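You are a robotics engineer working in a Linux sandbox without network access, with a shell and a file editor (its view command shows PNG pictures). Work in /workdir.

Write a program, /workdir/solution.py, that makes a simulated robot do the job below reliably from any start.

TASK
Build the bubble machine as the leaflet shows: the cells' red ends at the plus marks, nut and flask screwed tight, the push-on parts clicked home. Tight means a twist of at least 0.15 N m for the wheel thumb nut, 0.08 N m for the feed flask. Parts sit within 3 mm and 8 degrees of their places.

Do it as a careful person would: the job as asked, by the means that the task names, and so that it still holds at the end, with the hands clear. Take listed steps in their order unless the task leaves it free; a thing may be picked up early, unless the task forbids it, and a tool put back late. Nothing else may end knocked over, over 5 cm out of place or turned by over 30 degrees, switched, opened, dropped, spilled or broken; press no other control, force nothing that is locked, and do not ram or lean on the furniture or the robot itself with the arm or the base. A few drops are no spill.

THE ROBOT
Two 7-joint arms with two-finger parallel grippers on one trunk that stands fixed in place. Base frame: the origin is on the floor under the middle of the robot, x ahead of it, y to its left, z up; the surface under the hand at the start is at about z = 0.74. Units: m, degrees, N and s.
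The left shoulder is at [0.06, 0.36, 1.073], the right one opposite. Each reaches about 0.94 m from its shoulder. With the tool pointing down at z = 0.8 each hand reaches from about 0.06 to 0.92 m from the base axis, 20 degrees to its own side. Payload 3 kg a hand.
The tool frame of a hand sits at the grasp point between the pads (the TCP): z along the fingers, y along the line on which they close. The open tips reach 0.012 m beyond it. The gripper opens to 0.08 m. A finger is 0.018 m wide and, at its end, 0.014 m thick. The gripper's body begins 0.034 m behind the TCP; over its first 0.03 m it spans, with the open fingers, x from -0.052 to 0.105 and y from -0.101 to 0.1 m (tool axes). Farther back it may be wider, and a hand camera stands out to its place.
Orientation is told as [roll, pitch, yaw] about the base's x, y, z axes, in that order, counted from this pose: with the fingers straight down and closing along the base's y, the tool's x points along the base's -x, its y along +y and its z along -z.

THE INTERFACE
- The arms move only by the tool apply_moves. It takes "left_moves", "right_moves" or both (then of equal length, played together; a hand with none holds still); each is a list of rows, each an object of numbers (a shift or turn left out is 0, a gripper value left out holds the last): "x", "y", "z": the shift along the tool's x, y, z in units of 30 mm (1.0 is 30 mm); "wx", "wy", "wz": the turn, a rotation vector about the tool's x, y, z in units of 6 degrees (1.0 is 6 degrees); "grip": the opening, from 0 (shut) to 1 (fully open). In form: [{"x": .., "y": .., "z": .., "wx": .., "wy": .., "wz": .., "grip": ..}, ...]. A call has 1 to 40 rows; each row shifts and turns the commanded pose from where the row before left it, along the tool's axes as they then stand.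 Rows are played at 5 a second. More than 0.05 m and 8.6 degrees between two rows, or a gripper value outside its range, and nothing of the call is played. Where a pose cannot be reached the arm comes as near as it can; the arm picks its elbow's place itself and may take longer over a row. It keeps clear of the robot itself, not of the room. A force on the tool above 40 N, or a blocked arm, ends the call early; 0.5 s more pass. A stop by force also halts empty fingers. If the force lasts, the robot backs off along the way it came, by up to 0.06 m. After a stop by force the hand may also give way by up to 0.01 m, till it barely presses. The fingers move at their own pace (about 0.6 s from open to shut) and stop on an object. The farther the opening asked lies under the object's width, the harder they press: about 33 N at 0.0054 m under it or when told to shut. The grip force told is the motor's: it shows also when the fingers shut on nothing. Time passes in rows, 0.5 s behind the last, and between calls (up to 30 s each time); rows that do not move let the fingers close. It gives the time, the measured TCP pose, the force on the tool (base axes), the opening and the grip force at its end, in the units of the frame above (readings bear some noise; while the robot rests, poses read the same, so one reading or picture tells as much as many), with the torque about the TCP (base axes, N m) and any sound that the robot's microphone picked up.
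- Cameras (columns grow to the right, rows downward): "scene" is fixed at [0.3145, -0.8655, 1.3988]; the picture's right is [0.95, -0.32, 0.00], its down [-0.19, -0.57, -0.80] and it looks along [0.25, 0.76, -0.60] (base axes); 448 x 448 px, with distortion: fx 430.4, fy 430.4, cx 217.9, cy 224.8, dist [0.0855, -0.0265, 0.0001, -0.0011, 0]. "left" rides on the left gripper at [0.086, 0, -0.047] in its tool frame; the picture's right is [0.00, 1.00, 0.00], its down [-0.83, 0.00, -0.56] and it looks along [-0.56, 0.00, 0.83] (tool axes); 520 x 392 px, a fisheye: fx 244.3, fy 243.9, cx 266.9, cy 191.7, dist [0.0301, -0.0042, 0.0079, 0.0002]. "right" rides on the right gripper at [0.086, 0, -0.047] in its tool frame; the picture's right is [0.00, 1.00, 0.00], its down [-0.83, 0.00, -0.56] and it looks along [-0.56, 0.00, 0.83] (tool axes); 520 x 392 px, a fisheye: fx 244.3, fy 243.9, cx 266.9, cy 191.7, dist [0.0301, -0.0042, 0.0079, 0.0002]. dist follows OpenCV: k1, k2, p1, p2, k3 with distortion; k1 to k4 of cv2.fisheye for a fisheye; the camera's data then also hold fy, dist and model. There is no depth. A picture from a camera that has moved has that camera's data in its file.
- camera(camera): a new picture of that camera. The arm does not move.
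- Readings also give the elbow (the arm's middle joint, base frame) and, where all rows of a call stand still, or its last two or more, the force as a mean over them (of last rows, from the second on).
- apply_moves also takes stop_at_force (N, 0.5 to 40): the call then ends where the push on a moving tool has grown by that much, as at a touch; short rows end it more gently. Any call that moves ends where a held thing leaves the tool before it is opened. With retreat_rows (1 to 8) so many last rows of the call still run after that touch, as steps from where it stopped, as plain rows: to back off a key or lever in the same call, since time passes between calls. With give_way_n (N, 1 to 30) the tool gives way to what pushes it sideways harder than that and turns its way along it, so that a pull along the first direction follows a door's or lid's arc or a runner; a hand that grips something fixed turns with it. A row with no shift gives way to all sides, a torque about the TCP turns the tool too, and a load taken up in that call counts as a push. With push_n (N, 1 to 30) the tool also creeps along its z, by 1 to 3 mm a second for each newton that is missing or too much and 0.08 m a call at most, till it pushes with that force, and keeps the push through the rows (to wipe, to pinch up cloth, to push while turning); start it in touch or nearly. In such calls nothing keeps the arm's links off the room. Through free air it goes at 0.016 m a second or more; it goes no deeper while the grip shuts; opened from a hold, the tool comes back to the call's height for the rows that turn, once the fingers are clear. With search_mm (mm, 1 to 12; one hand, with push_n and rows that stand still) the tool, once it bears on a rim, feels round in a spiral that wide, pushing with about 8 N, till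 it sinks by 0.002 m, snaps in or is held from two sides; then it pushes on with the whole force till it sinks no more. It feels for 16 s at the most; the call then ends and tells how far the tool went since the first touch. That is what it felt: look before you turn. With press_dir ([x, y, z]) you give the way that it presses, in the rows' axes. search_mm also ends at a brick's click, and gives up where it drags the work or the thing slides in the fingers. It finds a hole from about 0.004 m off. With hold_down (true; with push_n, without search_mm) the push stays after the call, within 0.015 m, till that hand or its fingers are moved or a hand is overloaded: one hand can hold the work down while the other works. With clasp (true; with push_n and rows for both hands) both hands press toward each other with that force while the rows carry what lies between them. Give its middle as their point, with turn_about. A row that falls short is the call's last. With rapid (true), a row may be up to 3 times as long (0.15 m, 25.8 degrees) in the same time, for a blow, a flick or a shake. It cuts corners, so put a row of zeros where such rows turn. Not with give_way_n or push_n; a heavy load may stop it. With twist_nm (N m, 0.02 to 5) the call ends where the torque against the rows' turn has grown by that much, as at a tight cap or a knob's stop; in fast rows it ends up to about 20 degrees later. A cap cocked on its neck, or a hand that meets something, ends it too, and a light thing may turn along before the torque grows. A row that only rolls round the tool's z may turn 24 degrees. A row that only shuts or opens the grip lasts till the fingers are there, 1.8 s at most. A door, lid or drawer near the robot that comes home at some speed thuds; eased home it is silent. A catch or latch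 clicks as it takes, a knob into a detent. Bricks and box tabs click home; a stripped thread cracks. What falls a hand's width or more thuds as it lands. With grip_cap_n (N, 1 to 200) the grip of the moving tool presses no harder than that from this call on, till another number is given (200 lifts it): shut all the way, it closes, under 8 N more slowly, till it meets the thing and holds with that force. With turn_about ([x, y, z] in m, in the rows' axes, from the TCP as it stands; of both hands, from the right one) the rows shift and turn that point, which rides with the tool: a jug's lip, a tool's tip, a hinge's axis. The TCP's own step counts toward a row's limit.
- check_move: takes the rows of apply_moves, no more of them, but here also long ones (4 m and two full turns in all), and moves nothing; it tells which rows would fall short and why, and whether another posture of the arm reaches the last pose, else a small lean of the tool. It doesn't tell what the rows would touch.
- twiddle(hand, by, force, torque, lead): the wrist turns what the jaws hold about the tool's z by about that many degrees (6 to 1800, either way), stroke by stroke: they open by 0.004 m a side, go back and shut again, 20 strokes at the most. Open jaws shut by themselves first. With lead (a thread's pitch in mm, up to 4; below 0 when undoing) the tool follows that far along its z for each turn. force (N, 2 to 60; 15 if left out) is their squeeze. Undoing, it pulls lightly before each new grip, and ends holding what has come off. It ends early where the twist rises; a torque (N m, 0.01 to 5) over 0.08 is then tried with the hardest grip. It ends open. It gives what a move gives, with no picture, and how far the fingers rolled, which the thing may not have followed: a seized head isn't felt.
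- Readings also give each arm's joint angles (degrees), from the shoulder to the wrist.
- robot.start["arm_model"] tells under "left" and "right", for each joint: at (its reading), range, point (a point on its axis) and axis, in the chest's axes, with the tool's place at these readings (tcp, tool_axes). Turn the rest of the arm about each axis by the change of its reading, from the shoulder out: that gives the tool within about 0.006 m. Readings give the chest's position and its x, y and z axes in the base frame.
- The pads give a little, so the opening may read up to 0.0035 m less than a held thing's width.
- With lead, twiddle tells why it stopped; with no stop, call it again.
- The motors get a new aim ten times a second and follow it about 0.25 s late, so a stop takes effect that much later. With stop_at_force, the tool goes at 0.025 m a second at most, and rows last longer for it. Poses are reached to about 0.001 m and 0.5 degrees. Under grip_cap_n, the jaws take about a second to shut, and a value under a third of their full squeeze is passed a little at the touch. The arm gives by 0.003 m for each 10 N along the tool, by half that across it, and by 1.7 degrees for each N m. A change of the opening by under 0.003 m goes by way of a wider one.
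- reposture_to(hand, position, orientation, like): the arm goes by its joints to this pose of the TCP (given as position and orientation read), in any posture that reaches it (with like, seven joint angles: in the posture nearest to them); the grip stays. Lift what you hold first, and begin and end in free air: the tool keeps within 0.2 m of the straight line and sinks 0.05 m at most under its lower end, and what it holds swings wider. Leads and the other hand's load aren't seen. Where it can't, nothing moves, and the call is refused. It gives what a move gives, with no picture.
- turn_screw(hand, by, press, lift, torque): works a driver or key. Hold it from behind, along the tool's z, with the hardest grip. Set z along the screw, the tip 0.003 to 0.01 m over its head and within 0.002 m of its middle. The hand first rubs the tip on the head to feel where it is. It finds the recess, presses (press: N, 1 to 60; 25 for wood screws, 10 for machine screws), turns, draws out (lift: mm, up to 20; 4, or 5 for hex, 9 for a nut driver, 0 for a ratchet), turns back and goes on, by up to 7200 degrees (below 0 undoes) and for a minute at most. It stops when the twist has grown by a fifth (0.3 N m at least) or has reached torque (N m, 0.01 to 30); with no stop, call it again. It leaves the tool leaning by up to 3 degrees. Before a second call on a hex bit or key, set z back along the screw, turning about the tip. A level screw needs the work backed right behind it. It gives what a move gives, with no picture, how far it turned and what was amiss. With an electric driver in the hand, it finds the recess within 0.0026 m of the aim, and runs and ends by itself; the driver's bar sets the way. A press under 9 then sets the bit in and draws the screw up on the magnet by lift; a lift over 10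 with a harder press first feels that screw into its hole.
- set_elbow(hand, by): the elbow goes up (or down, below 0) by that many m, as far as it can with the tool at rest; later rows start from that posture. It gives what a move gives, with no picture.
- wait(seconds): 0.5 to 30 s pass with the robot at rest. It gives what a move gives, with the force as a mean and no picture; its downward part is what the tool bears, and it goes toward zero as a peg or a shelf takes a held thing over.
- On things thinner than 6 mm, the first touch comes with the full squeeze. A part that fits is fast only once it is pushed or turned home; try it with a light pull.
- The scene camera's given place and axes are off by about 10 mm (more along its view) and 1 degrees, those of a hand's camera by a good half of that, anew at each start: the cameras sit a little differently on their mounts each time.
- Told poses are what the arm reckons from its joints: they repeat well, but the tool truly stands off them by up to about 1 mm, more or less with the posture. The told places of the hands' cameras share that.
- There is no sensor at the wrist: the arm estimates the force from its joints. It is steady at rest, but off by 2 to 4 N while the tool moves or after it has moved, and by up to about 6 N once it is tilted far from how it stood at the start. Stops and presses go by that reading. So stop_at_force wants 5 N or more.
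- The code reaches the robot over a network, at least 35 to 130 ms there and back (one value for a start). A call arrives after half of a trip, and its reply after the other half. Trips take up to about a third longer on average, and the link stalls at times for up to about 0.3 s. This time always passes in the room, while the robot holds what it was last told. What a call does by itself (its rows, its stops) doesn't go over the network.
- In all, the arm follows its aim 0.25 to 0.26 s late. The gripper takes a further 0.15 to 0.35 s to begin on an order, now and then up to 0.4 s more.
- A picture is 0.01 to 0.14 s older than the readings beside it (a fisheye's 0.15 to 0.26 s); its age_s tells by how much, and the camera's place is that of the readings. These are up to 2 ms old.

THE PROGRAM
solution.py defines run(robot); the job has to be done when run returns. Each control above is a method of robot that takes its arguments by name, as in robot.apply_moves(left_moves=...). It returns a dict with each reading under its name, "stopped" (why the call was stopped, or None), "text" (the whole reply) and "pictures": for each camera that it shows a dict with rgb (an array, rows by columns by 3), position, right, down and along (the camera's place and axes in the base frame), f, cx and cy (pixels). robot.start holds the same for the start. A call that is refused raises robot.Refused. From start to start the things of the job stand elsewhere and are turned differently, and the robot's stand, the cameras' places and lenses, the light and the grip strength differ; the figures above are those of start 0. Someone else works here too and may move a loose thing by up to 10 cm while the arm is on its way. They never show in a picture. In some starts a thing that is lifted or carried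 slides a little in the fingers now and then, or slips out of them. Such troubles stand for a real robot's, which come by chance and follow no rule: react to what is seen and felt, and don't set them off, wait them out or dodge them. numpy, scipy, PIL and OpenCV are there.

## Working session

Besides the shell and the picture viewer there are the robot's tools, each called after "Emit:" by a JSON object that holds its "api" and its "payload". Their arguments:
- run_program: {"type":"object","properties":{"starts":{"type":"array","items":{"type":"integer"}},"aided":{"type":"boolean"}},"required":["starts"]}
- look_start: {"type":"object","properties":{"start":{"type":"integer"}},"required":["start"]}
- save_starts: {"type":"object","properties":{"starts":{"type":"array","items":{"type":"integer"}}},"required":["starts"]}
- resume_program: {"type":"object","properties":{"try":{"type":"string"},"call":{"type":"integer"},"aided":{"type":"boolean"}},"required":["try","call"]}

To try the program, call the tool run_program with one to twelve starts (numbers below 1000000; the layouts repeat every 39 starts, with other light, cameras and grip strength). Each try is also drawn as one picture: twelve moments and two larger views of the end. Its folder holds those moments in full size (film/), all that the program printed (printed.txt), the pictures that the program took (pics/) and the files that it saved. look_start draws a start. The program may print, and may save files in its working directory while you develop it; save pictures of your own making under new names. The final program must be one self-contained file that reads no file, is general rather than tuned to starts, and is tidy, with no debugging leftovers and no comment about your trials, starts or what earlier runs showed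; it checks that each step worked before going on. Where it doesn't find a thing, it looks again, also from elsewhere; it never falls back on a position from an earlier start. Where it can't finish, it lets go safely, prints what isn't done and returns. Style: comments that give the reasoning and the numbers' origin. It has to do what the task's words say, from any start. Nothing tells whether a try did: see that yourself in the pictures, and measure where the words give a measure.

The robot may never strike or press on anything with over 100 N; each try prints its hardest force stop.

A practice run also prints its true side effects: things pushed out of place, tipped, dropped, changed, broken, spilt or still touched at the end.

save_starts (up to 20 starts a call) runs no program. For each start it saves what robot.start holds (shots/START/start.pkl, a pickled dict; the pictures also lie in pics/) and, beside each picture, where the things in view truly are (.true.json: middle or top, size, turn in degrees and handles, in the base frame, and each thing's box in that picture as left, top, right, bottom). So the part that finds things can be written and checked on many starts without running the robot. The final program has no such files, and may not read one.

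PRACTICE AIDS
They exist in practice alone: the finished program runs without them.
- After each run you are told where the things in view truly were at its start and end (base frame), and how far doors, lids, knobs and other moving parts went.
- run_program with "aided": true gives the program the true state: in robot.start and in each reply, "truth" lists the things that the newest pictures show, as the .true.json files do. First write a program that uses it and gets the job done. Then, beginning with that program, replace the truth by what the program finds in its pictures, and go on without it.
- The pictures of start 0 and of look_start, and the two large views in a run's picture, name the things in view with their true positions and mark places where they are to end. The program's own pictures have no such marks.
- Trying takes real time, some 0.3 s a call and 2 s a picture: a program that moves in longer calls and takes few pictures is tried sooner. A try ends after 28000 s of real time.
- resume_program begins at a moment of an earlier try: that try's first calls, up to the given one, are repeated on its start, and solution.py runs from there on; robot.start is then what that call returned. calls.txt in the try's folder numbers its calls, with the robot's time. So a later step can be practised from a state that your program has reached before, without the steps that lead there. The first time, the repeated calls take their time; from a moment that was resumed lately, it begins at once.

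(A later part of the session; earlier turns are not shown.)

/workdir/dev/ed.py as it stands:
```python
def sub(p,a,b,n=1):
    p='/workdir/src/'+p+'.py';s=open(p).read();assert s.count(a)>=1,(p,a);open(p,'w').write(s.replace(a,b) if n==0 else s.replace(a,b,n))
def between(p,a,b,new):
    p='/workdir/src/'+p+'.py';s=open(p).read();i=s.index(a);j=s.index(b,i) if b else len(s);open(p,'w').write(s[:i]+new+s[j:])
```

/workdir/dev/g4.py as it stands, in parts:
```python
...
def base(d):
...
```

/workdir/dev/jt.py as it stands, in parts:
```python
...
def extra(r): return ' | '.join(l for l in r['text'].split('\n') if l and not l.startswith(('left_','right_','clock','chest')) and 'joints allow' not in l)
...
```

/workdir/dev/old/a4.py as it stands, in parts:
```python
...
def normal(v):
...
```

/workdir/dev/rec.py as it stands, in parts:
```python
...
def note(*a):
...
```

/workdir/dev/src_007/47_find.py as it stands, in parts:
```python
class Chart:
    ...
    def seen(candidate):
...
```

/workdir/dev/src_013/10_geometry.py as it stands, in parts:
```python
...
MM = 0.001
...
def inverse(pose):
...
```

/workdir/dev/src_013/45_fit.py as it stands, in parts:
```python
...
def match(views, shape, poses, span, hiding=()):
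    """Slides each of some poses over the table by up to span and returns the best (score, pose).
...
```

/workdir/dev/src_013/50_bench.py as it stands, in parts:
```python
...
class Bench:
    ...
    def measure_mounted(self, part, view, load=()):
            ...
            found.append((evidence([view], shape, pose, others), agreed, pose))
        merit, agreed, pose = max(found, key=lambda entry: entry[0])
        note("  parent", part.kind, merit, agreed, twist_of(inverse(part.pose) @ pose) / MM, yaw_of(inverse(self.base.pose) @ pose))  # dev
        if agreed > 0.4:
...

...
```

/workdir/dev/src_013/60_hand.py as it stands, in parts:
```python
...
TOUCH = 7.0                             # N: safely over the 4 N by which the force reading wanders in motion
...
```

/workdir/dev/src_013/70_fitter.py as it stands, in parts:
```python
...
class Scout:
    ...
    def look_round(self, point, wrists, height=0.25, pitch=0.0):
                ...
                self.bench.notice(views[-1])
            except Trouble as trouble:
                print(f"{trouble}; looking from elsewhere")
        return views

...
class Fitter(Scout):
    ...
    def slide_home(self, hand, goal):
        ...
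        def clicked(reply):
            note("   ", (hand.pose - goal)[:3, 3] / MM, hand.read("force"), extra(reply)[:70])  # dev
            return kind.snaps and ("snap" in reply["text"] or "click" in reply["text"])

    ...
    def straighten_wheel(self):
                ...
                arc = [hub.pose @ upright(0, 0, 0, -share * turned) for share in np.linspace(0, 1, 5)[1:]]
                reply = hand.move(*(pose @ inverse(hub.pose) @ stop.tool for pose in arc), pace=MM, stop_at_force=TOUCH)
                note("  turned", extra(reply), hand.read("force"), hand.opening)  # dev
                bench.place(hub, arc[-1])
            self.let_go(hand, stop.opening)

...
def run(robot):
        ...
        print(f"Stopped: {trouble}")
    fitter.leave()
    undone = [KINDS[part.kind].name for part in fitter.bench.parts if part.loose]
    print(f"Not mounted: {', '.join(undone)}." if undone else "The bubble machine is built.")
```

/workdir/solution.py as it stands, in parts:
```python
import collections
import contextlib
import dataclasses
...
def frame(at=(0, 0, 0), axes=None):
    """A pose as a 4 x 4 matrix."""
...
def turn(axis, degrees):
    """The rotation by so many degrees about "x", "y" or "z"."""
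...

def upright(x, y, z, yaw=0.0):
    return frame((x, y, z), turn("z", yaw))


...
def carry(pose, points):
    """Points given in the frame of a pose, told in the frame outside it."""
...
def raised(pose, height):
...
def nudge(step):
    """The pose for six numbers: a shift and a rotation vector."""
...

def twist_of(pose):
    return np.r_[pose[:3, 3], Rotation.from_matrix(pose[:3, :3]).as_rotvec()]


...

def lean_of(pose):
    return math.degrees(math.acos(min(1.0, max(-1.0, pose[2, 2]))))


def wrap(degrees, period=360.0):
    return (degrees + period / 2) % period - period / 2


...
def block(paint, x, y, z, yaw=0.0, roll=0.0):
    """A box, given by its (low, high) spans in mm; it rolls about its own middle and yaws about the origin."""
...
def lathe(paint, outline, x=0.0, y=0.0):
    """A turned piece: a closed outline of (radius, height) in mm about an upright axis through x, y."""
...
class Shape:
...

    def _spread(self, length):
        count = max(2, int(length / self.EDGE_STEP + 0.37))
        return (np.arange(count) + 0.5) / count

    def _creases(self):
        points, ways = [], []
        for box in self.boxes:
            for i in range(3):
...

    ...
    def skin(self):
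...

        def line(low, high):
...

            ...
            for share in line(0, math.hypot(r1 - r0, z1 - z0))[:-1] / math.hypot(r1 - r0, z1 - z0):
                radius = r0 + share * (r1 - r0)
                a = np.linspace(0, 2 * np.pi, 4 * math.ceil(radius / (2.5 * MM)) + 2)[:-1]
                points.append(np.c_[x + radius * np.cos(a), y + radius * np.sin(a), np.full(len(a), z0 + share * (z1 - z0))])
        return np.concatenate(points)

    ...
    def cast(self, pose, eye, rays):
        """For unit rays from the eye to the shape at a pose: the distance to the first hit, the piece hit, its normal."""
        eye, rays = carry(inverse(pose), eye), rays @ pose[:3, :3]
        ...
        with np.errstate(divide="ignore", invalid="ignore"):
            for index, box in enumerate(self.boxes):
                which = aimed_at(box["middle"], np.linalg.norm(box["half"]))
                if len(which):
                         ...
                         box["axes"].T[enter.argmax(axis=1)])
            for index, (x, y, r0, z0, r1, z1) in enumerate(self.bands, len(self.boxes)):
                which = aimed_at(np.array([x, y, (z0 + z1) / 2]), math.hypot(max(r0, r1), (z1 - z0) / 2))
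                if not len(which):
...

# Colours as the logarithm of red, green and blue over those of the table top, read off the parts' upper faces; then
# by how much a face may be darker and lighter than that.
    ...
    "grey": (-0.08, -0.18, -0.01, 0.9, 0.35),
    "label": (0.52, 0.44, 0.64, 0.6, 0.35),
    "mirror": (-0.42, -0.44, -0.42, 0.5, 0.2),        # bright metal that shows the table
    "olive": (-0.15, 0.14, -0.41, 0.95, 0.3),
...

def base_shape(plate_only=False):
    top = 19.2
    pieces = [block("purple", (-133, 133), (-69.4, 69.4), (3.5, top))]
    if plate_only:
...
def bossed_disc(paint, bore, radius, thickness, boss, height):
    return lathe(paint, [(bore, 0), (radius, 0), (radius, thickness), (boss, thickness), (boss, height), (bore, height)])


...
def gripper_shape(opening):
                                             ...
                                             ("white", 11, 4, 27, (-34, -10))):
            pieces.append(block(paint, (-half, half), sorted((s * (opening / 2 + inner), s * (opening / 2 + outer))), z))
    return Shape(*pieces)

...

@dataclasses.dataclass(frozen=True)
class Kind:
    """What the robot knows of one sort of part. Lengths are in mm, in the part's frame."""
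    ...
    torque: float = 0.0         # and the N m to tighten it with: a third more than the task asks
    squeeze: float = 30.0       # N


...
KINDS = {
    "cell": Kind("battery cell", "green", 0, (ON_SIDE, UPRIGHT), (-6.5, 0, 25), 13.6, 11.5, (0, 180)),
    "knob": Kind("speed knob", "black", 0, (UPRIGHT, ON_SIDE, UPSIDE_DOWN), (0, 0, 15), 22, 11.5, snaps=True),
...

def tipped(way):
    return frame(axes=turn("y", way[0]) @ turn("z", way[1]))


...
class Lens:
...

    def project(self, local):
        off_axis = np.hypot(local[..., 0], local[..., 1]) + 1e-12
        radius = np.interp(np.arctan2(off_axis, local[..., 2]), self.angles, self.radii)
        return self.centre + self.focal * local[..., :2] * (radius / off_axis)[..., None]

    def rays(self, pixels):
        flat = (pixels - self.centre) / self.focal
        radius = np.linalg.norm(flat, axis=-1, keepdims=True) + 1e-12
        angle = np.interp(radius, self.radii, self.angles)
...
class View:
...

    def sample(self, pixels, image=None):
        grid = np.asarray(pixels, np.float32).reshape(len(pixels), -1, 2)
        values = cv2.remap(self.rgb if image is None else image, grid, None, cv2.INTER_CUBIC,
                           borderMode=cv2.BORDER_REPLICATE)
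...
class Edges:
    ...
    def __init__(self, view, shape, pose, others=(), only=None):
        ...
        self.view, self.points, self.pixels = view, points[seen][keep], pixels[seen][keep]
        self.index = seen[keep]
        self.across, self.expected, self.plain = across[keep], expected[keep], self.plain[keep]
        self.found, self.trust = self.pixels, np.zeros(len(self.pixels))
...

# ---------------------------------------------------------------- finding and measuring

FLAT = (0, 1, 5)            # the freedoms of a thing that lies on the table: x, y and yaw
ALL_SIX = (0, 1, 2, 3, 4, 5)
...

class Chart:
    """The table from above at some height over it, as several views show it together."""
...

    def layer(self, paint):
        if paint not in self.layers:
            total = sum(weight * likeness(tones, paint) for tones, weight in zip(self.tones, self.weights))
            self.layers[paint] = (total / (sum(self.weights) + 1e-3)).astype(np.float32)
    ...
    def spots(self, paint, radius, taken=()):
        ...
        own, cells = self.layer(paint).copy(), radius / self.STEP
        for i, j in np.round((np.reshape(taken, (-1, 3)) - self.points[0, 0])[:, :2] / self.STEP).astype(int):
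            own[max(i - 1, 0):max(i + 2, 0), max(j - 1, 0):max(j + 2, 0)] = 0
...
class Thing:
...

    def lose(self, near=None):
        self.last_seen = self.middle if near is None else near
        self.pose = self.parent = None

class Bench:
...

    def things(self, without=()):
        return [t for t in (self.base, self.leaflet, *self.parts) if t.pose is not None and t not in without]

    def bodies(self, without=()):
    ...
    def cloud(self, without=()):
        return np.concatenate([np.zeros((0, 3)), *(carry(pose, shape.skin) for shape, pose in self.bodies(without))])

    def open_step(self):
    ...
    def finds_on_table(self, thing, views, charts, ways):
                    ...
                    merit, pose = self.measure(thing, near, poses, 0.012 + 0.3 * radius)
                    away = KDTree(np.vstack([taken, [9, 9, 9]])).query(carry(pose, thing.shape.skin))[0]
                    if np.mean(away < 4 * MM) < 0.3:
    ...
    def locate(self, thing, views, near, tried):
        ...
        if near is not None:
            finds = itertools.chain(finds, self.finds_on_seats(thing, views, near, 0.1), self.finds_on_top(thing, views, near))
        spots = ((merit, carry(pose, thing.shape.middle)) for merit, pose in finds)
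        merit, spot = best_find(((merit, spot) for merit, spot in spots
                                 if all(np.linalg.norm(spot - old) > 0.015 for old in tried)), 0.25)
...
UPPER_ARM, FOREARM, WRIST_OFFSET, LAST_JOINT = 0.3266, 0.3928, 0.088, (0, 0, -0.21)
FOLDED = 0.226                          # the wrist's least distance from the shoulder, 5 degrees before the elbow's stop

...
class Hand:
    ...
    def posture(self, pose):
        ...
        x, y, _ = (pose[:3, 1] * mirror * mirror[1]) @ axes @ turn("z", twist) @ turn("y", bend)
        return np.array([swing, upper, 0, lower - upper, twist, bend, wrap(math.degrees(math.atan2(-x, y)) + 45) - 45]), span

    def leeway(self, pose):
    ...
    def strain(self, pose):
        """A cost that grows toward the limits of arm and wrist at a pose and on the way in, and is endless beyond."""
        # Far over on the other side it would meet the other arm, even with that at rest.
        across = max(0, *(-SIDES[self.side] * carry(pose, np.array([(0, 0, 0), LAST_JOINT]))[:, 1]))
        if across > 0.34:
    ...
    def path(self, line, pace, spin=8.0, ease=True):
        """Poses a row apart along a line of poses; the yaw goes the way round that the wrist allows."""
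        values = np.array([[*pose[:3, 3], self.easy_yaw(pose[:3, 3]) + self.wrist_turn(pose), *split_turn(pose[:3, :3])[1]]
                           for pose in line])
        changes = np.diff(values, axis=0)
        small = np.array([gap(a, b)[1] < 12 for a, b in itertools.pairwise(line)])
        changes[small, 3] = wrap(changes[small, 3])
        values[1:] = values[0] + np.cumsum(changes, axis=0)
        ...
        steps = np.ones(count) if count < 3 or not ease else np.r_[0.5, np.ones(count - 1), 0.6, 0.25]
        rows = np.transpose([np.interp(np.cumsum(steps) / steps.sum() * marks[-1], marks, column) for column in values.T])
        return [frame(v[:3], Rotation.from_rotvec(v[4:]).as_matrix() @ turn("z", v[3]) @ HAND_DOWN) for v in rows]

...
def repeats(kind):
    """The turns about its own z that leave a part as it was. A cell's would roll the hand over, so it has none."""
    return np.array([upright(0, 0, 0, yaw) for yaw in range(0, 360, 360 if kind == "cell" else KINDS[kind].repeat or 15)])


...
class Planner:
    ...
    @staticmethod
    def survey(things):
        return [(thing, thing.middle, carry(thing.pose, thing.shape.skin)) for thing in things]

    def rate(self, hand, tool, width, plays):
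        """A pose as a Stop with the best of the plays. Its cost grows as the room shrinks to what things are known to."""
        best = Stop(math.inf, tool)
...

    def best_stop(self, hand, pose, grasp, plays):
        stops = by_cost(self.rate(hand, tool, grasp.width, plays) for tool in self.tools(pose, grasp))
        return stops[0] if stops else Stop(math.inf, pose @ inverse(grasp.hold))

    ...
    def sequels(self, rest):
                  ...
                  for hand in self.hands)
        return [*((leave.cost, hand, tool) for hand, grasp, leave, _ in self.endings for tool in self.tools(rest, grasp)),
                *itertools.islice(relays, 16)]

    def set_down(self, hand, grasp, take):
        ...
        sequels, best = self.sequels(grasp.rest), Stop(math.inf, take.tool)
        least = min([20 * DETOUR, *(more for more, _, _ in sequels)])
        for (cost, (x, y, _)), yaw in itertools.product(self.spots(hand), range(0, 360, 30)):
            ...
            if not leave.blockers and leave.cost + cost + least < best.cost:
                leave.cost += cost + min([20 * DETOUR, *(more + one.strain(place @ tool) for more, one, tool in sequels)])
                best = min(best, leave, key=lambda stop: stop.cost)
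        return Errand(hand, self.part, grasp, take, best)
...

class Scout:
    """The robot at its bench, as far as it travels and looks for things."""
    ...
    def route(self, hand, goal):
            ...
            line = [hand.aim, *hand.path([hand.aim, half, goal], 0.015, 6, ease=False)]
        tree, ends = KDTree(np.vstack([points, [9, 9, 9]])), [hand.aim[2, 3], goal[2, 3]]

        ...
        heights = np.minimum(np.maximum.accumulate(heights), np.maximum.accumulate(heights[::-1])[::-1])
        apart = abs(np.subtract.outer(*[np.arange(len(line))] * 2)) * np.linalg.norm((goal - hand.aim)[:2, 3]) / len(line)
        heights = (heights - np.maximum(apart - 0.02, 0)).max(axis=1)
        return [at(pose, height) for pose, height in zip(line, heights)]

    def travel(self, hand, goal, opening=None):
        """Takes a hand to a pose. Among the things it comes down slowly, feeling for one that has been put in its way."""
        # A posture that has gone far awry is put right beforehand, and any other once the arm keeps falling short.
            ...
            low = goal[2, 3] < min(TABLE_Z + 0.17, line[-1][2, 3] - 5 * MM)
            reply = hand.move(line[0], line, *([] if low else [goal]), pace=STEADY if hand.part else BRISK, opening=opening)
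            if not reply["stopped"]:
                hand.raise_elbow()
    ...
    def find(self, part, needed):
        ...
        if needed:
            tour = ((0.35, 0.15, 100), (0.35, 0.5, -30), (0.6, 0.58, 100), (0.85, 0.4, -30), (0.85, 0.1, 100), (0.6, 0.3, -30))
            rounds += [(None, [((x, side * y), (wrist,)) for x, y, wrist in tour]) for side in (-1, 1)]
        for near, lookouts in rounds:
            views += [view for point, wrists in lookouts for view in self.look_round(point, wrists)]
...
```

```bash
cd /workdir/dev; cat > t1.py <<'E'
from ed import *
sub('00_head','import collections\n','''"""Builds the bubble machine as its leaflet shows, with two arms that each carry a camera.

All things are modelled as boxes and turned pieces. A part is found by its paint, and measured by fitting the edges of
its model to pictures of the hand cameras, which are first calibrated on the machine's base.

Each step of the leaflet is then planned from where things lie at that time. The part is looked at, gripped, measured in
the fingers over its seat, slid home by feel, clicked in or screwed tight, and looked at again. A part that lies badly
or in the way is first set down elsewhere, and one that has been moved or dropped is looked for.

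Poses are 4 x 4 matrices in the robot's base frame. Lengths are in m and angles in degrees, unless told otherwise.
"""

import collections
''')
sub('10_geometry','def upright(x, y, z, yaw=0.0):\n','def upright(x, y, z, yaw=0.0):\n    """A pose that is turned only about the vertical."""\n')
sub('10_geometry','def twist_of(pose):\n','def twist_of(pose):\n    """The six numbers for a pose: the reverse of nudge."""\n')
sub('10_geometry','def lean_of(pose):\n','def lean_of(pose):\n    """The angle between a pose\'s z and the vertical: 0 for an upright part, 180 for a hand that points down."""\n')
sub('10_geometry','def wrap(degrees, period=360.0):\n','def wrap(degrees, period=360.0):\n    """An angle brought to within half a period of zero."""\n')
sub('20_shapes','''                points.append(np.c_[x + radius * np.cos(a), y + radius * np.sin(a), np.full(len(a), z0 + share * (z1 - z0))])
''','''                points.append(np.c_[x + radius * np.cos(a), y + radius * np.sin(a), np.full(len(a), z)])
''')
sub('20_shapes','radius = r0 + share * (r1 - r0)\n','radius, z = r0 + share * (r1 - r0), z0 + share * (z1 - z0)\n')
sub('20_shapes','"""For unit rays from the eye to the shape at a pose: the distance to the first hit, the piece hit, its normal."""','"""For unit rays from the eye to the shape at a pose: how far the first hit is, the piece hit, its normal."""')
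sub('20_shapes','''    def _spread(self, length):
''','''    def _spread(self, length):
        """Even shares of an edge's length, two at the least."""
''')
sub('20_shapes','''    def _creases(self):
''','''    def _creases(self):
        """Points along the edges of the boxes and the rims of the turned pieces, and the directions there."""
''')
sub('20_shapes','''            for index, box in enumerate(self.boxes):
                which =''','''            # A ray is inside a box where it is between all three pairs of faces.
            for index, box in enumerate(self.boxes):
                which =''')
sub('20_shapes','''            for index, (x, y, r0, z0, r1, z1) in enumerate(self.bands, len(self.boxes)):
''','''            # A band is a flat ring, or else a piece of a cone, which a ray meets at the roots of a quadratic.
            for index, (x, y, r0, z0, r1, z1) in enumerate(self.bands, len(self.boxes)):
''')
sub('30_paints','    "label": (0.52, 0.44, 0.64, 0.6, 0.35),\n','')
sub('30_paints','# Colours as','# ---------------------------------------------------------------- paints\n\n# Colours as')
sub('35_models','''    return lathe(paint, [(bore, 0), (radius, 0), (radius, thickness), (boss, thickness), (boss, height), (bore, height)])
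''','''    """A disc with a boss on top and a bore through both."""
    return lathe(paint, [(bore, 0), (radius, 0), (radius, thickness), (boss, thickness), (boss, height),
                         (bore, height)])
''')
sub('35_models','''            pieces.append(block(paint, (-half, half), sorted((s * (opening / 2 + inner), s * (opening / 2 + outer))), z))
''','''            y = sorted((s * (opening / 2 + inner), s * (opening / 2 + outer)))
            pieces.append(block(paint, (-half, half), y, z))
''')
sub('35_models','''def base_shape(plate_only=False):
''','''def base_shape(plate_only=False):
    """The base: its plate, the post with its peg, the parts' sockets, and the cells' holders with their marks."""
''')
sub('37_kinds','@dataclasses.dataclass(frozen=True)\nclass Kind','# ---------------------------------------------------------------- the parts and the leaflet\'s steps\n\n@dataclasses.dataclass(frozen=True)\nclass Kind')
sub('37_kinds','''    squeeze: float = 30.0       # N
''','''    squeeze: float = 30.0       # N: just under the gripper's full force, and half of that for foam
''')
sub('37_kinds','def tipped(way):\n','def tipped(way):\n    """The turn that makes an upright part lie one way."""\n')
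sub('40_view','        self.index = seen[keep]\n','')
sub('40_view','''    def project(self, local):
''','''    def project(self, local):
        """The pixels of points given in the camera's frame."""
''')
sub('40_view','''    def rays(self, pixels):
        flat''','''    def rays(self, pixels):
        """The unit rays through pixels, in the camera's frame."""
        flat''')
sub('40_view','''    def sample(self, pixels, image=None):
''','''    def sample(self, pixels, image=None):
        """The picture's values, or those of an image like it, at pixels that need not be whole."""
''')
sub('45_fit','- finding and measuring','- matching and fitting')
sub('47_find','class Chart:','# ---------------------------------------------------------------- finding\n\nclass Chart:')
sub('47_find','''    def layer(self, paint):
''','''    def layer(self, paint):
        """How much each cell looks like a paint."""
''')
sub('47_find','''        for i, j in np.round((np.reshape(taken, (-1, 3))''','''        # The points of things already found are wiped out, so that they aren't found twice.
        for i, j in np.round((np.reshape(taken, (-1, 3))''')
sub('50_bench','''    def things(self, without=()):
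''','''    def things(self, without=()):
        """The things whose places are known."""
''')
sub('50_bench','''        return np.concatenate([np.zeros((0, 3)), *(carry(pose, shape.skin) for shape, pose in self.bodies(without))])
''','''        """Points all over the known things, and one on the floor so that there is always a nearest."""
        return np.vstack([np.zeros(3), *(carry(pose, shape.skin) for shape, pose in self.bodies(without))])
''')
sub('50_bench','KDTree(np.vstack([taken, [9, 9, 9]]))','KDTree(taken)')
sub('70_fitter','KDTree(np.vstack([points, [9, 9, 9]]))','KDTree(points)')
sub('50_bench','''            finds = itertools.chain(finds, self.finds_on_seats(thing, views, near, 0.1), self.finds_on_top(thing, views, near))
''','''            finds = itertools.chain(finds, self.finds_on_seats(thing, views, near, 0.1),
                                    self.finds_on_top(thing, views, near))
''')
sub('50_bench','''    def lose(self, near=None):
''','''    def lose(self, near=None):
        """Gives up its place, so that it is looked for there or near some other point."""
''')
sub('60_hand','''FOLDED = 0.226                          # the wrist's least distance from the shoulder, 5 degrees before the elbow's stop''',
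'''FOLDED = 0.226                          # the wrist's least distance from the shoulder: 5 degrees off the elbow's stop''')
sub('60_hand','''        return np.array([swing, upper, 0, lower - upper, twist, bend, wrap(math.degrees(math.atan2(-x, y)) + 45) - 45]), span
''','''        roll = wrap(math.degrees(math.atan2(-x, y)) + 45) - 45
        return np.array([swing, upper, 0, lower - upper, twist, bend, roll]), span
''')
sub('60_hand','''        values = np.array([[*pose[:3, 3], self.easy_yaw(pose[:3, 3]) + self.wrist_turn(pose), *split_turn(pose[:3, :3])[1]]
                           for pose in line])
''','''        values = np.array([[*pose[:3, 3], self.easy_yaw(pose[:3, 3]) + self.wrist_turn(pose),
                            *split_turn(pose[:3, :3])[1]] for pose in line])
''')
sub('60_hand','''        rows = np.transpose([np.interp(np.cumsum(steps) / steps.sum() * marks[-1], marks, column) for column in values.T])
''','''        times = np.cumsum(steps) / steps.sum() * marks[-1]
        rows = np.transpose([np.interp(times, marks, column) for column in values.T])
''')
sub('60_hand','''        """Poses a row apart along a line of poses; the yaw goes the way round that the wrist allows."""
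''','''        """Poses a row apart along a line of poses; the yaw goes the way round that the wrist allows.

        A row shifts by pace and turns by spin at the most (its limit is 8.6 degrees); with ease, the first and last
        rows are shorter.
        """
''')
sub('60_hand','''        # Far over on the other side it would meet the other arm, even with that at rest.
''','''        # Far over on the other side it would meet the other arm, even with that at rest. The last joint may turn by
        # 164 degrees either way, of which 12 are kept to spare.
''')
sub('65_plan','''    return np.array([upright(0, 0, 0, yaw) for yaw in range(0, 360, 360 if kind == "cell" else KINDS[kind].repeat or 15)])
''','''    step = 360 if kind == "cell" else KINDS[kind].repeat or 15
    return np.array([upright(0, 0, 0, yaw) for yaw in range(0, 360, step)])
''')
sub('65_plan','"""A pose as a Stop with the best of the plays. Its cost grows as the room shrinks to what things are known to."""','"""A pose as a Stop with the best of the plays. Its cost grows as the room shrinks toward the errors of a mm."""')
sub('65_plan','''        return [*((leave.cost, hand, tool) for hand, grasp, leave, _ in self.endings for tool in self.tools(rest, grasp)),
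                *itertools.islice(relays, 16)]
''','''        endings = [(leave.cost, hand, tool) for hand, grasp, leave, _ in self.endings
                   for tool in self.tools(rest, grasp)]
        return [*endings, *itertools.islice(relays, 16)]
''')
sub('65_plan','''                leave.cost += cost + min([20 * DETOUR, *(more + one.strain(place @ tool) for more, one, tool in sequels)])
''','''                leave.cost += cost + min([DEAD_END, *(more + one.strain(place @ tool) for more, one, tool in sequels)])
''')
sub('65_plan','least = min([20 * DETOUR,','least = min([DEAD_END,')
sub('65_plan','''of room

''','''of room
DEAD_END = 20 * DETOUR      # and that of a place from which no way on is known

''')
sub('65_plan','''    def survey(things):
''','''    def survey(things):
        """Each of some things with its middle and the points of its surface."""
''')
sub('65_plan','''    def best_stop(self, hand, pose, grasp, plays):
''','''    def best_stop(self, hand, pose, grasp, plays):
        """The cheapest Stop for a grasp on the part at a pose; its cost is endless where there is none."""
''')
sub('70_fitter','''        apart = abs(np.subtract.outer(*[np.arange(len(line))] * 2)) * np.linalg.norm((goal - hand.aim)[:2, 3]) / len(line)
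        heights = (heights - np.maximum(apart - 0.02, 0)).max(axis=1)
''','''        along = np.arange(len(line)) * np.linalg.norm((goal - hand.aim)[:2, 3]) / len(line)
        heights = (heights - np.maximum(abs(along - along[:, None]) - 0.02, 0)).max(axis=1)
''')
sub('70_fitter','"""Takes a hand to a pose. Among the things it comes down slowly, feeling for one that has been put in its way."""','"""Takes a hand to a pose. Among the things it comes down slowly, feeling for one that was put in its way."""')
sub('70_fitter','''            reply = hand.move(line[0], line, *([] if low else [goal]), pace=STEADY if hand.part else BRISK, opening=opening)
''','''            legs = [line[0], line] if low else [line[0], line, goal]
            reply = hand.move(*legs, pace=STEADY if hand.part else BRISK, opening=opening)
''')
sub('70_fitter','''            tour = ((0.35, 0.15, 100), (0.35, 0.5, -30), (0.6, 0.58, 100), (0.85, 0.4, -30), (0.85, 0.1, 100), (0.6, 0.3, -30))
            rounds += [(None, [((x, side * y), (wrist,)) for x, y, wrist in tour]) for side in (-1, 1)]
''','''            rounds += [(None, [((x, side * y), (wrist,)) for x, y, wrist in TOUR]) for side in (-1, 1)]
''')
sub('70_fitter','''class Scout:''','''# A round of lookouts over one half of the table, as far as a hand reaches: x, |y| and the wrist's turn. They lie 0.3 m
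# apart, which is about what one view shows clearly.
TOUR = ((0.35, 0.15, 100), (0.35, 0.5, -30), (0.6, 0.58, 100), (0.85, 0.4, -30), (0.85, 0.1, 100), (0.6, 0.3, -30))


class Scout:''')
E
python t1.py; cat > build.py <<'E'
"""usage: build.py final | build.py 99 [extra files...]  -> solution.py"""
import sys,glob,os
upto=sys.argv[1] if len(sys.argv)>1 else '99'
final=upto=='final'
parts=[open(f).read().strip('\n') for f in sorted(glob.glob('/workdir/src/*.py')) if final or os.path.basename(f)[:2]<=upto]
parts+=[open('/workdir/dev/'+f).read().strip('\n') for f in sys.argv[2:]]
text='\n\n\n'.join(parts)+'\n'
if final: text=''.join(l for l in text.splitlines(True) if not l.rstrip().endswith('# dev'))
open('/workdir/solution.py','w').write(text)
E
cat > lint.py <<'E'
"""lint.py : unused names, undefined names, long lines in solution.py"""
import ast,builtins,re,collections,symtable
src=open('/workdir/solution.py').read();tree=ast.parse(src)
for i,l in enumerate(src.split('\n'),1):
    if len(l)>120 or l!=l.rstrip(): print('line',i,len(l))
loads=collections.Counter(n.id for n in ast.walk(tree) if isinstance(n,ast.Name) and isinstance(n.ctx,ast.Load))
attrs=collections.Counter(n.attr for n in ast.walk(tree) if isinstance(n,ast.Attribute) and isinstance(n.ctx,ast.Load))
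top=symtable.symtable(src,'s','exec');G={s.get_name() for s in top.get_symbols() if s.is_assigned() or s.is_imported() or s.is_namespace()}
for g in G:
    if not loads[g] and g!='run': print('unused global',g)
def walk(t):
    for s in t.get_symbols():
        if s.is_global() and s.get_name() not in G and not hasattr(builtins,s.get_name()): print('undefined',t.get_name(),s.get_name())
    for c in t.get_children(): walk(c)
walk(top)
for f in ast.walk(tree):
    if isinstance(f,ast.FunctionDef):
        L={n.id for n in ast.walk(f) if isinstance(n,ast.Name) and isinstance(n.ctx,ast.Load)}
        S={n.id for n in ast.walk(f) if isinstance(n,ast.Name) and isinstance(n.ctx,ast.Store)}|{a.arg for a in f.args.args}
        for x in S-L-{'_','self'}: print('unused local',f.name,x)
        for x in S&G: print('shadows',f.name,x)
        if not attrs[f.name] and not loads[f.name] and not f.name.startswith('__') and f.name!='run': print('unused def',f.name)
for n in ast.walk(tree):
    if isinstance(n,ast.Attribute) and isinstance(n.ctx,ast.Store) and not attrs[n.attr]: print('unused attr',n.attr)
print(len(src.split('\n')),'lines')
E
python build.py final; python lint.py
```

```text
shadows turn k
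shadows upright y
shadows upright x
shadows block y
shadows block x
shadows lathe y
shadows lathe x
shadows rod y
shadows rod x
shadows tube y
shadows tube x
shadows square_tube y
shadows square_tube x
shadows base_shape x
shadows gripper_shape y
shadows resting y
shadows resting x
shadows resting_poses y
shadows resting_poses x
shadows mounting_plan x
shadows mounting_plan k
shadows match y
shadows match x
shadows match k
shadows room y
shadows room x
shadows over_table y
shadows pinches x
shadows in_shadow x
shadows skin y
shadows skin x
shadows edges y
shadows edges x
shadows cast y
shadows cast x
shadows seat y
shadows seat x
shadows by_leaflet y
shadows by_leaflet x
unused local measure_mounted merit
shadows posture y
shadows posture x
shadows set_down y
shadows set_down x
shadows survey y
shadows survey x
shadows find y
shadows find x
unused local straighten_wheel reply
2360 lines
```

```bash
cd /workdir/dev; cat > t2.py <<'E'
from ed import *
sub('50_bench','''        merit, agreed, pose = max(found, key=lambda entry: entry[0])
        note("  parent", part.kind, merit, agreed,''','''        _, agreed, pose = max(found, key=lambda entry: entry[0])
        note("  parent", part.kind, _, agreed,''')
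sub('70_fitter','''                reply = hand.move(*(pose @ inverse(hub.pose) @ stop.tool for pose in arc), pace=MM, stop_at_force=TOUCH)
                note("  turned", extra(reply), hand.read("force"), hand.opening)  # dev
''','''                hand.move(*(pose @ inverse(hub.pose) @ stop.tool for pose in arc), pace=MM, stop_at_force=TOUCH)
                note("  turned", extra(hand.readings), hand.read("force"), hand.opening)  # dev
''')
sub('70_fitter','''            except Trouble as trouble:
                print(f"{trouble}; trying again")
                note("TROUBLE 3"''','''            except (Trouble, self.robot.Refused) as trouble:
                print(f"{trouble}; trying again")
                note("TROUBLE 3"''')
sub('70_fitter','''    fitter.leave()
    undone''','''    finally:
        fitter.leave()
    undone''')
sub('70_fitter','extra(reply)[:70]','extra(reply)[:110]')
E
python t2.py; python build.py final; python lint.py | grep -v shadows; cd ..; python - <<'E'
import glob,re,numpy as np
for f in sorted(glob.glob('runs/013*/notes.txt')+glob.glob('runs/011*/notes.txt')):
    L=open(f).read().split('\n');last=''
    for i,l in enumerate(L):
        if ' mount ' in l or 'RELAY' in l: last=l.split()[1]
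        m=re.match(r'\s*(\d+)\s+base (\S+) \[(.*)\]',l)
        if m:
            v=np.array(m[3].split(),float)
            if np.linalg.norm(v[:3])>1.7 or abs(v[5])>9 or float(m[2])<.62: print(f[5:17],last,l.strip())
E
grep -h "went since" runs/013*/notes.txt | cut -c1-140
```

```text
2361 lines
013_start42/ gearbox 172   base 0.97 [1.2 1.9 0.9 0.1 -0.4 1.4]
013_start42/ motor 191   base 0.93 [0.4 -1.9 -1.0 -0.0 0.5 -0.8]
013_start42/ wick 270   base 0.90 [-1.7 -1.1 -0.7 0.1 0.4 0.6]
013_start42/ hub 294   base 0.82 [-3.0 -0.2 -0.0 0.1 0.2 2.9]
013_start42/ wand 306   base 0.76 [3.1 0.1 0.1 -0.0 0.2 -1.6]
013_start42/ wand 368   base 0.91 [-0.4 1.6 1.0 -0.3 -0.2 -1.4]
013_start49/ cell 77   base 0.79 [2.1 -1.0 0.1 -0.1 0.0 8.3]
013_start49/ fan 195   base 0.81 [0.1 -1.6 -0.6 0.0 -0.3 -0.0]
013_start49/ dish 214   base 0.94 [1.5 2.2 1.0 -0.2 -0.3 7.9]
013_start49/ duct 234   base 0.81 [-1.5 -2.3 -0.8 0.0 0.1 -9.5]
013_start49/ hub 272   base 0.91 [1.1 1.0 0.8 -0.2 -0.2 9.5]
013_start49/ wand 344   base 0.92 [-0.4 1.6 1.0 -0.1 -0.3 -1.5]
013_start49/ wand 362   base 0.90 [1.1 -1.1 -1.4 0.5 0.7 -0.5]
013_start55/ wand 392   base 0.84 [-0.3 0.0 0.8 -0.7 -0.3 10.0]
013_start55/ flask 474   base 0.78 [0.4 -1.8 0.1 -0.1 0.0 -0.7]
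013_start57/ wand 409   base 0.91 [-1.0 1.7 0.7 -0.1 -0.0 0.0]
013_start57/ nut 477   base 0.81 [0.2 -2.0 -0.5 -0.1 0.3 3.9]
013_start61/ cell 148   base 0.73 [1.8 -1.6 -1.5 -0.2 0.5 2.6]
013_start61/ cover 186   base 0.95 [-0.3 2.2 1.3 0.3 0.1 6.2]
013_start61/ hub 347   base 0.73 [1.1 -1.2 -0.6 -0.0 0.4 4.5]
013_start61/ wand 513   base 0.92 [1.8 0.1 0.3 -0.2 0.4 3.5]
013_start68/ cell 133   base 0.78 [-1.0 -4.0 -0.0 -0.1 0.1 20.5]
013_start68/ cover 194   base 0.99 [3.0 1.1 -0.5 0.2 0.2 7.5]
013_start68/ cover 202   base 0.83 [-2.7 -0.6 0.3 -0.2 -0.5 -5.1]
013_start68/ wand 455   base 0.95 [-0.6 1.5 1.1 -0.6 -0.2 0.6]
013_start68/ wand 473   base 0.88 [0.8 -1.8 -0.6 0.3 0.5 -1.4]
013_start69/ wick 291   base 0.85 [-0.2 0.3 -0.4 -0.1 0.4 9.6]
013_start69/ wand 351   base 0.94 [1.4 -0.4 1.2 -0.2 -0.0 -0.1]
013_start72/ dish 251   base 0.90 [2.4 -4.2 -0.0 -0.0 0.1 -27.9]
013_start72/ wand 433   base 0.92 [-1.4 0.9 0.7 0.2 -0.4 -2.2]
013_start77/ wand 411   base 0.93 [-0.7 1.2 1.3 -0.3 -0.2 0.0]
013_start77/ wand 429   base 0.85 [1.0 -1.1 -1.0 0.4 0.4 -3.5]
013_start77/ flask 525   base 0.75 [-2.1 -2.6 0.3 -0.0 0.0 -3.8]
309     [1.0 0.7 8.8] [-0.3 3.6 9.1] the right tool went since the first touch: [0.0001, 0.0006, -0.0011]
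 73     [-1.3 -3.1 0.7] [1.1 0.0 1.7] the right tool went since the first touch: [-0.0011, -0.0026, 0.0001] 
217     [-2.7 0.1 -0.4] [1.4 0.2 1.4] the right tool went since the first touch: [-0.0027, -0.0005, 0.0003] 
383     [-1.4 -0.5 -2.5] [-1.6 -0.9 8.9] the right tool went since the first touch: [-0.0019, -0.0005, -0.0016]
420     [0.3 0.4 8.8] [1.4 0.2 7.8] the right tool went since the first touch: [-0.0008, 0.0001, -0.0009]
412     [-1.6 0.5 8.1] [-0.8 0.9 7.1] the right tool went since the first touch: [-0.0016, -0.0005, -0.0013]
420     [-2.8 2.4 -2.3] [-2.0 0.2 7.1] the right tool went since the first touch: [-0.0025, 0.0018, -0.0007]
391     [-2.5 -1.5 -2.0] [-3.4 -0.8 8.0] the right tool went since the first touch: [-0.0023, -0.0022, -0.001]
129     [-3.8 -1.2 -0.5] [-5.0 1.0 6.2] the left tool went since the first touch: [-0.0044, 0.0, -0.0053] | st
198     [-0.7 3.5 -0.2] [0.6 -0.4 2.7] the left tool went since the first touch: [-0.0003, 0.0042, -0.0069] |
247     [-7.5 -3.1 -0.3] [-1.4 -2.9 8.1] the right tool went since the first touch: [-0.0072, -0.0033, -0.0001]
450     [1.7 -3.5 -1.3] [-3.8 -0.4 7.6] the right tool went since the first touch: [0.0012, -0.0029, -0.0009]
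```

```bash
cd /workdir; grep -B3 -A3 "went since" runs/013*/notes.txt | sed 's/runs.013_start//; s/.notes.txt//' | cut -c1-150
```

```text
42-306   hold 0.91 -0.46 -0.40 [-0.7 0.0 0.0 0.1 -7.0 1.0] 13.70
42-306   parent hub 91.40 0.91 [0.2 -0.3 -0.0 -0.0 -0.0 -0.2] -179.80
42-308     [0.7 0.4 10.0] [0.1 2.9 4.6] stopped in row 5 (right hand): the force on the tool changed by as muc
42:309     [1.0 0.7 8.8] [-0.3 3.6 9.1] the right tool went since the first touch: [0.0001, 0.0006, -0.0011]
42-314   base 0.93 [-0.4 0.0 0.0 0.0 0.0 1.1]
42-314   hold 0.87 -0.20 -0.05 [0.1 -0.2 -0.0 0.0 -1.5 -7.6] 13.70
42-314   parent hub 101.02 0.91 [-1.7 0.4 0.0 -0.0 0.0 -20.9] 179.00
--
49- 70   base 0.72 [0.1 1.3 0.5 -0.1 0.4 8.3]
49- 70   hold 0.89 0.54 -0.43 [0.8 -0.1 0.2 -0.0 -2.2 -5.7] 12.80
49- 72     [0.3 -0.5 10.8] [1.5 1.4 0.9] stopped in row 4 (right hand): the force on the tool changed by as muc
49: 73     [-1.3 -3.1 0.7] [1.1 0.0 1.7] the right tool went since the first touch: [-0.0011, -0.0026, 0.0001] 
49- 77   base 0.79 [2.1 -1.0 0.1 -0.1 0.0 8.3]
49- 77   seated cell 0.80 [0.18 -0.36 0.54] 0.49
49- 77 cell mount right 1.64 1.53 35.60 27.60 [502.5 123.9 759.3] [536.8 -128.1 773.5] 0.00 0.03 13.60 90.00 90.00
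--
49-214   base 0.94 [1.5 2.2 1.0 -0.2 -0.3 7.9]
49-214   hold 0.85 -0.51 -0.43 [0.4 -0.1 -0.3 -0.2 -4.1 -0.3] 51.10
49-216     [0.1 0.5 3.3] [0.20 0.10 -0.60] stopped in row 5 (right hand): the force on the tool changed by as muc
49:217     [-2.7 0.1 -0.4] [1.4 0.2 1.4] the right tool went since the first touch: [-0.0027, -0.0005, 0.0003] 
49-221   base 0.88 [0.1 -0.8 0.2 0.2 0.2 -8.3]
49-221   seated dish 0.74 [-0.5 -0.1 -2.8] 0.10
49-221 duct mount left 0.36 0.59 79 71 [724.1 90.7 790.0] [603.1 -20.6 810.7] 0.00 0.02 57 0.00 0.00
--
53-380   hold 0.92 -0.14 0.24 [-0.0 0.0 -0.0 -0.0 0.9 1.9] 13.80
53-380   parent hub 48.60 0.77 [-0.3 -0.6 -0.0 0.0 -0.0 22.5] -178.35
53-382     [0.1 -0.2 9.3] [0.7 -0.5 1.4] stopped in row 4 (right hand): the force on the tool changed by as muc
53:383     [-1.4 -0.5 -2.5] [-1.6 -0.9 8.9] the right tool went since the first touch: [-0.0019, -0.0005, -0.0016]
53-387   base 0.93 [-0.1 0.1 0.1 -0.0 0.0 -0.7]
53-387   parent hub 87.86 0.79 [0.6 -0.8 -0.0 -0.0 0.0 -9.6] -178.89
53-387   seated wand 0.87 [-0.41 0.04 -0.76] 0.57
--
53-417   hold 0.94 -0.99 -0.26 [-0.9 0.1 -0.0 -0.2 -6.7 4.3] 13.80
53-417   parent hub 108.38 0.66 [-0.5 -0.3 0.0 0.0 -0.0 12.4] -179.08
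53-419     [0.5 0.1 10.6] [0.5 0.0 2.5] stopped in row 5 (right hand): the force on the tool changed by as muc
53:420     [0.3 0.4 8.8] [1.4 0.2 7.8] the right tool went since the first touch: [-0.0008, 0.0001, -0.0009]
53-425   base 0.87 [0.2 0.4 0.1 -0.1 -0.1 1.9]
53-425   hold 0.91 -0.22 -0.19 [0.1 -0.1 -0.0 -0.3 -2.5 -3.1] 13.80
53-425   parent hub 91.48 0.64 [-1.5 0.5 0.0 0.0 -0.0 68.1] -175.17
--
57-409   hold 0.78 -0.02 0.04 [-1.0 -0.1 -0.0 0.2 0.4 -1.8] 13.80
57-409   parent hub 94.20 0.62 [-0.7 1.2 -0.0 0.0 0.0 -0.1] -177.20
57-411     [0.5 1.1 9.9] [0.1 1.7 2.3] stopped in row 5 (right hand): the force on the tool changed by as muc
57:412     [-1.6 0.5 8.1] [-0.8 0.9 7.1] the right tool went since the first touch: [-0.0016, -0.0005, -0.0013]
57-417   base 0.90 [-0.0 -0.0 0.1 -0.2 -0.0 1.2]
57-417   hold 0.78 0.21 -0.07 [-0.1 0.0 0.1 0.2 -0.2 0.7] 13.80
57-417   parent hub 93.20 0.63 [-0.8 -0.9 0.0 0.0 -0.0 -30.0] -178.92
57-419     [-0.6 0.2 8.5] [-0.1 1.7 -0.9] stopped in row 5 (right hand): the force on the tool changed by as muc
57:420     [-2.8 2.4 -2.3] [-2.0 0.2 7.1] the right tool went since the first touch: [-0.0025, 0.0018, -0.0007]
57-424   base 0.91 [-0.2 0.1 0.2 0.2 -0.1 -0.0]
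57-424   parent hub 157.06 0.72 [0.1 0.0 0.0 -0.0 -0.0 23.6] -177.57
57-424   seated wand 0.69 [-0.3 -0.2 -2.9] 1.01
--
60-388   hold 0.95 -0.13 -0.13 [-0.6 0.0 -0.0 -0.2 -2.2 0.3] 13.80
60-388   parent hub 59.18 0.56 [0.1 0.1 -0.0 0.0 -0.0 -0.0] 2.51
60-390     [-0.5 -0.2 9.7] [-0.40 0.80 0.50] stopped in row 5 (right hand): the force on the tool changed by as muc
60:391     [-2.5 -1.5 -2.0] [-3.4 -0.8 8.0] the right tool went since the first touch: [-0.0023, -0.0022, -0.001]
60-395   base 0.88 [0.1 0.3 -0.2 0.1 0.0 -1.1]
60-395   parent hub 80.58 0.59 [0.1 -0.2 0.0 -0.0 0.0 21.6] 3.74
60-395   seated wand 0.64 [-0.22 -0.16 -0.90] 0.45
--
68-126   base 0.84 [-0.5 0.3 0.1 0.1 -0.1 -1.5]
68-126   hold 0.77 -1.07 -0.39 [-1.0 0.1 -0.1 -0.0 0.3 12.3] 13.00
68-128     [0.5 -1.1 5.2] [-1.4 -0.8 2.6] stopped in row 6 (left hand): the force on the tool changed by as much
68:129     [-3.8 -1.2 -0.5] [-5.0 1.0 6.2] the left tool went since the first touch: [-0.0044, 0.0, -0.0053] | st
68-133   base 0.78 [-1.0 -4.0 -0.0 -0.1 0.1 20.5]
68-133   seated cell 0.89 [0.42 0.11 0.61] 1.44
68-133 knob mount left 1.61 1.53 44 36 [352.3 -230.1 755.0] [450.6 138.9 775.5] 0.00 0.02 22 0.00 0.00
--
68-194   hold 0.93 0.28 -0.03 [0.3 0.1 0.1 0.3 -2.0 -1.5] 31.30
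68-196     [0.2 0.1 11.6] [-1.0 -1.3 4.3] stopped in row 4 (left hand): the force on the tool changed by as much
68-197     [-0.2 -0.6 7.0] [-2.3 -1.1 7.3] 
68:198     [-0.7 3.5 -0.2] [0.6 -0.4 2.7] the left tool went since the first touch: [-0.0003, 0.0042, -0.0069] |
68-202   base 0.83 [-2.7 -0.6 0.3 -0.2 -0.5 -5.1]
68-202   seated cover 0.99 [-0.29 0.48 0.03] 0.13
68-202 arm RELAY right 2.57 3.30 51 43 [658.2 -183.0 755.0] [710.6 -434.8 755.0] 0.00 0.00 29 0.00 0.00
--
72-244   base 0.92 [0.1 1.0 0.2 -0.1 0.0 0.2]
72-244   hold 0.92 -0.36 -0.56 [0.0 -0.1 -0.3 -0.3 -6.1 -0.3] 50.80
72-246     [-0.3 0.2 2.8] [-0.4 -2.1 0.9] stopped in row 4 (right hand): the force on the tool changed by as muc
72:247     [-7.5 -3.1 -0.3] [-1.4 -2.9 8.1] the right tool went since the first touch: [-0.0072, -0.0033, -0.0001]
72-251   base 0.90 [2.4 -4.2 -0.0 -0.0 0.1 -27.9]
72-251   seated dish 0.49 [-0.3 -0.6 -1.3] 0.10
72-251 duct mount left 0.29 0.60 79 71 [642.5 357.9 790.0] [541.5 2.7 810.3] 0.00 0.01 57 0.00 0.00
--
77-447   hold 0.82 0.24 -1.00 [-0.1 0.3 -0.0 0.3 -1.1 -17.4] 13.80
77-447   parent hub 17.18 0.54 [0.5 -0.6 -0.0 0.0 -0.0 20.3] 179.41
77-449     [-0.1 -0.7 8.9] [0.50 -0.90 -1.00] stopped in row 4 (right hand): the force on the tool changed by as muc
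77:450     [1.7 -3.5 -1.3] [-3.8 -0.4 7.6] the right tool went since the first touch: [0.0012, -0.0029, -0.0009]
77-454   base 0.89 [-0.1 -0.2 0.2 0.0 -0.0 0.4]
77-454   parent hub 80.88 0.68 [0.1 -1.2 -0.0 0.0 -0.0 99.2] -174.90
77-454   seated wand 0.82 [0.15 -0.41 -0.95] 1.01
```

```bash
cd /workdir/dev; cat > t3.py <<'E'
from ed import *
between('70_fitter','''        done = clicked(hand.feel(raised(goal, -3 * MM)))''','''        return done or home()''','''        # Most snaps take under 14 N, and 8 N is the least push that stands clear of the force reading's wander.
        force = 14 if kind.snaps else 8
        done = clicked(hand.feel(raised(goal, -3 * MM)))
        # It may only have grazed the rim, so it is pushed straight on first: feeling round can drag the machine.
        if not done and (kind.snaps or not home()):
            done = clicked(hand.press(force))
        if not done and not home():
            done = clicked(hand.press(force, search_mm=3))
        if kind.snaps and not done:
            done = clicked(hand.press(25))
''')
E
python t3.py; python build.py final; python lint.py | grep -v shadows; python build.py 99 rec.py; python -c "
import ast;ast.parse(open('/workdir/solution.py').read())"; sed -n 1,60p s1.py; grep -h -i snap ../runs/013*/notes.txt | grep -c "stopped in row"; grep -h -i snap ../runs/013*/notes.txt | wc -l
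```

```text
2364 lines
from dv import *
import time,sys
G['note']=lambda *a:print('  ',*[np.round(x,2) if not isinstance(x,str) else x for x in a]) if 'search' not in a[0] or VERB else 0
G['dev_finds']=lambda *a:None
VERB=0
def surveyed(run):
    n=int([l for l in open(f'/workdir/runs/{run}/notes.txt') if 'search' in l][0].split()[0])
    V=[viewat(run,k) for k in cams(run,0,n)];W=Bench();W.base.pose=calib(run)['base'];W.leaflet.pose=find_leaflet(V,W.base.pose);W.chart_top(V);t=time.time();W.search(V)
    T={}
    for k in [0]+cams(run,0,n):
        for t_ in readlog(run)[k][2].get('truth',[]): T[t_['name'],tuple(np.round(t_['centre'][:2],2))]=t_
    out=[]
    for p in W.parts:
        ts=[t_ for (nm,_),t_ in T.items() if nm==KINDS[p.kind].name]
        if p.pose is None:
            if ts or p.loose: out.append((p.kind,'doubt' if p.last_seen is not None else 'MISSING'))
            elif p.last_seen is not None: out.append((p.kind,'false doubt'))
        else:
            d=min([np.linalg.norm((np.array(t_['centre'])-p.middle)[:2]) for t_ in ts],default=9)/MM
            if 3<d<8000: out.append((p.kind,round(d,1)))
    print(run,'%.0fs'%(time.time()-t),out);return W
if __name__=='__main__':
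    for r in sys.argv[1:]: surveyed(r)
50
71
```

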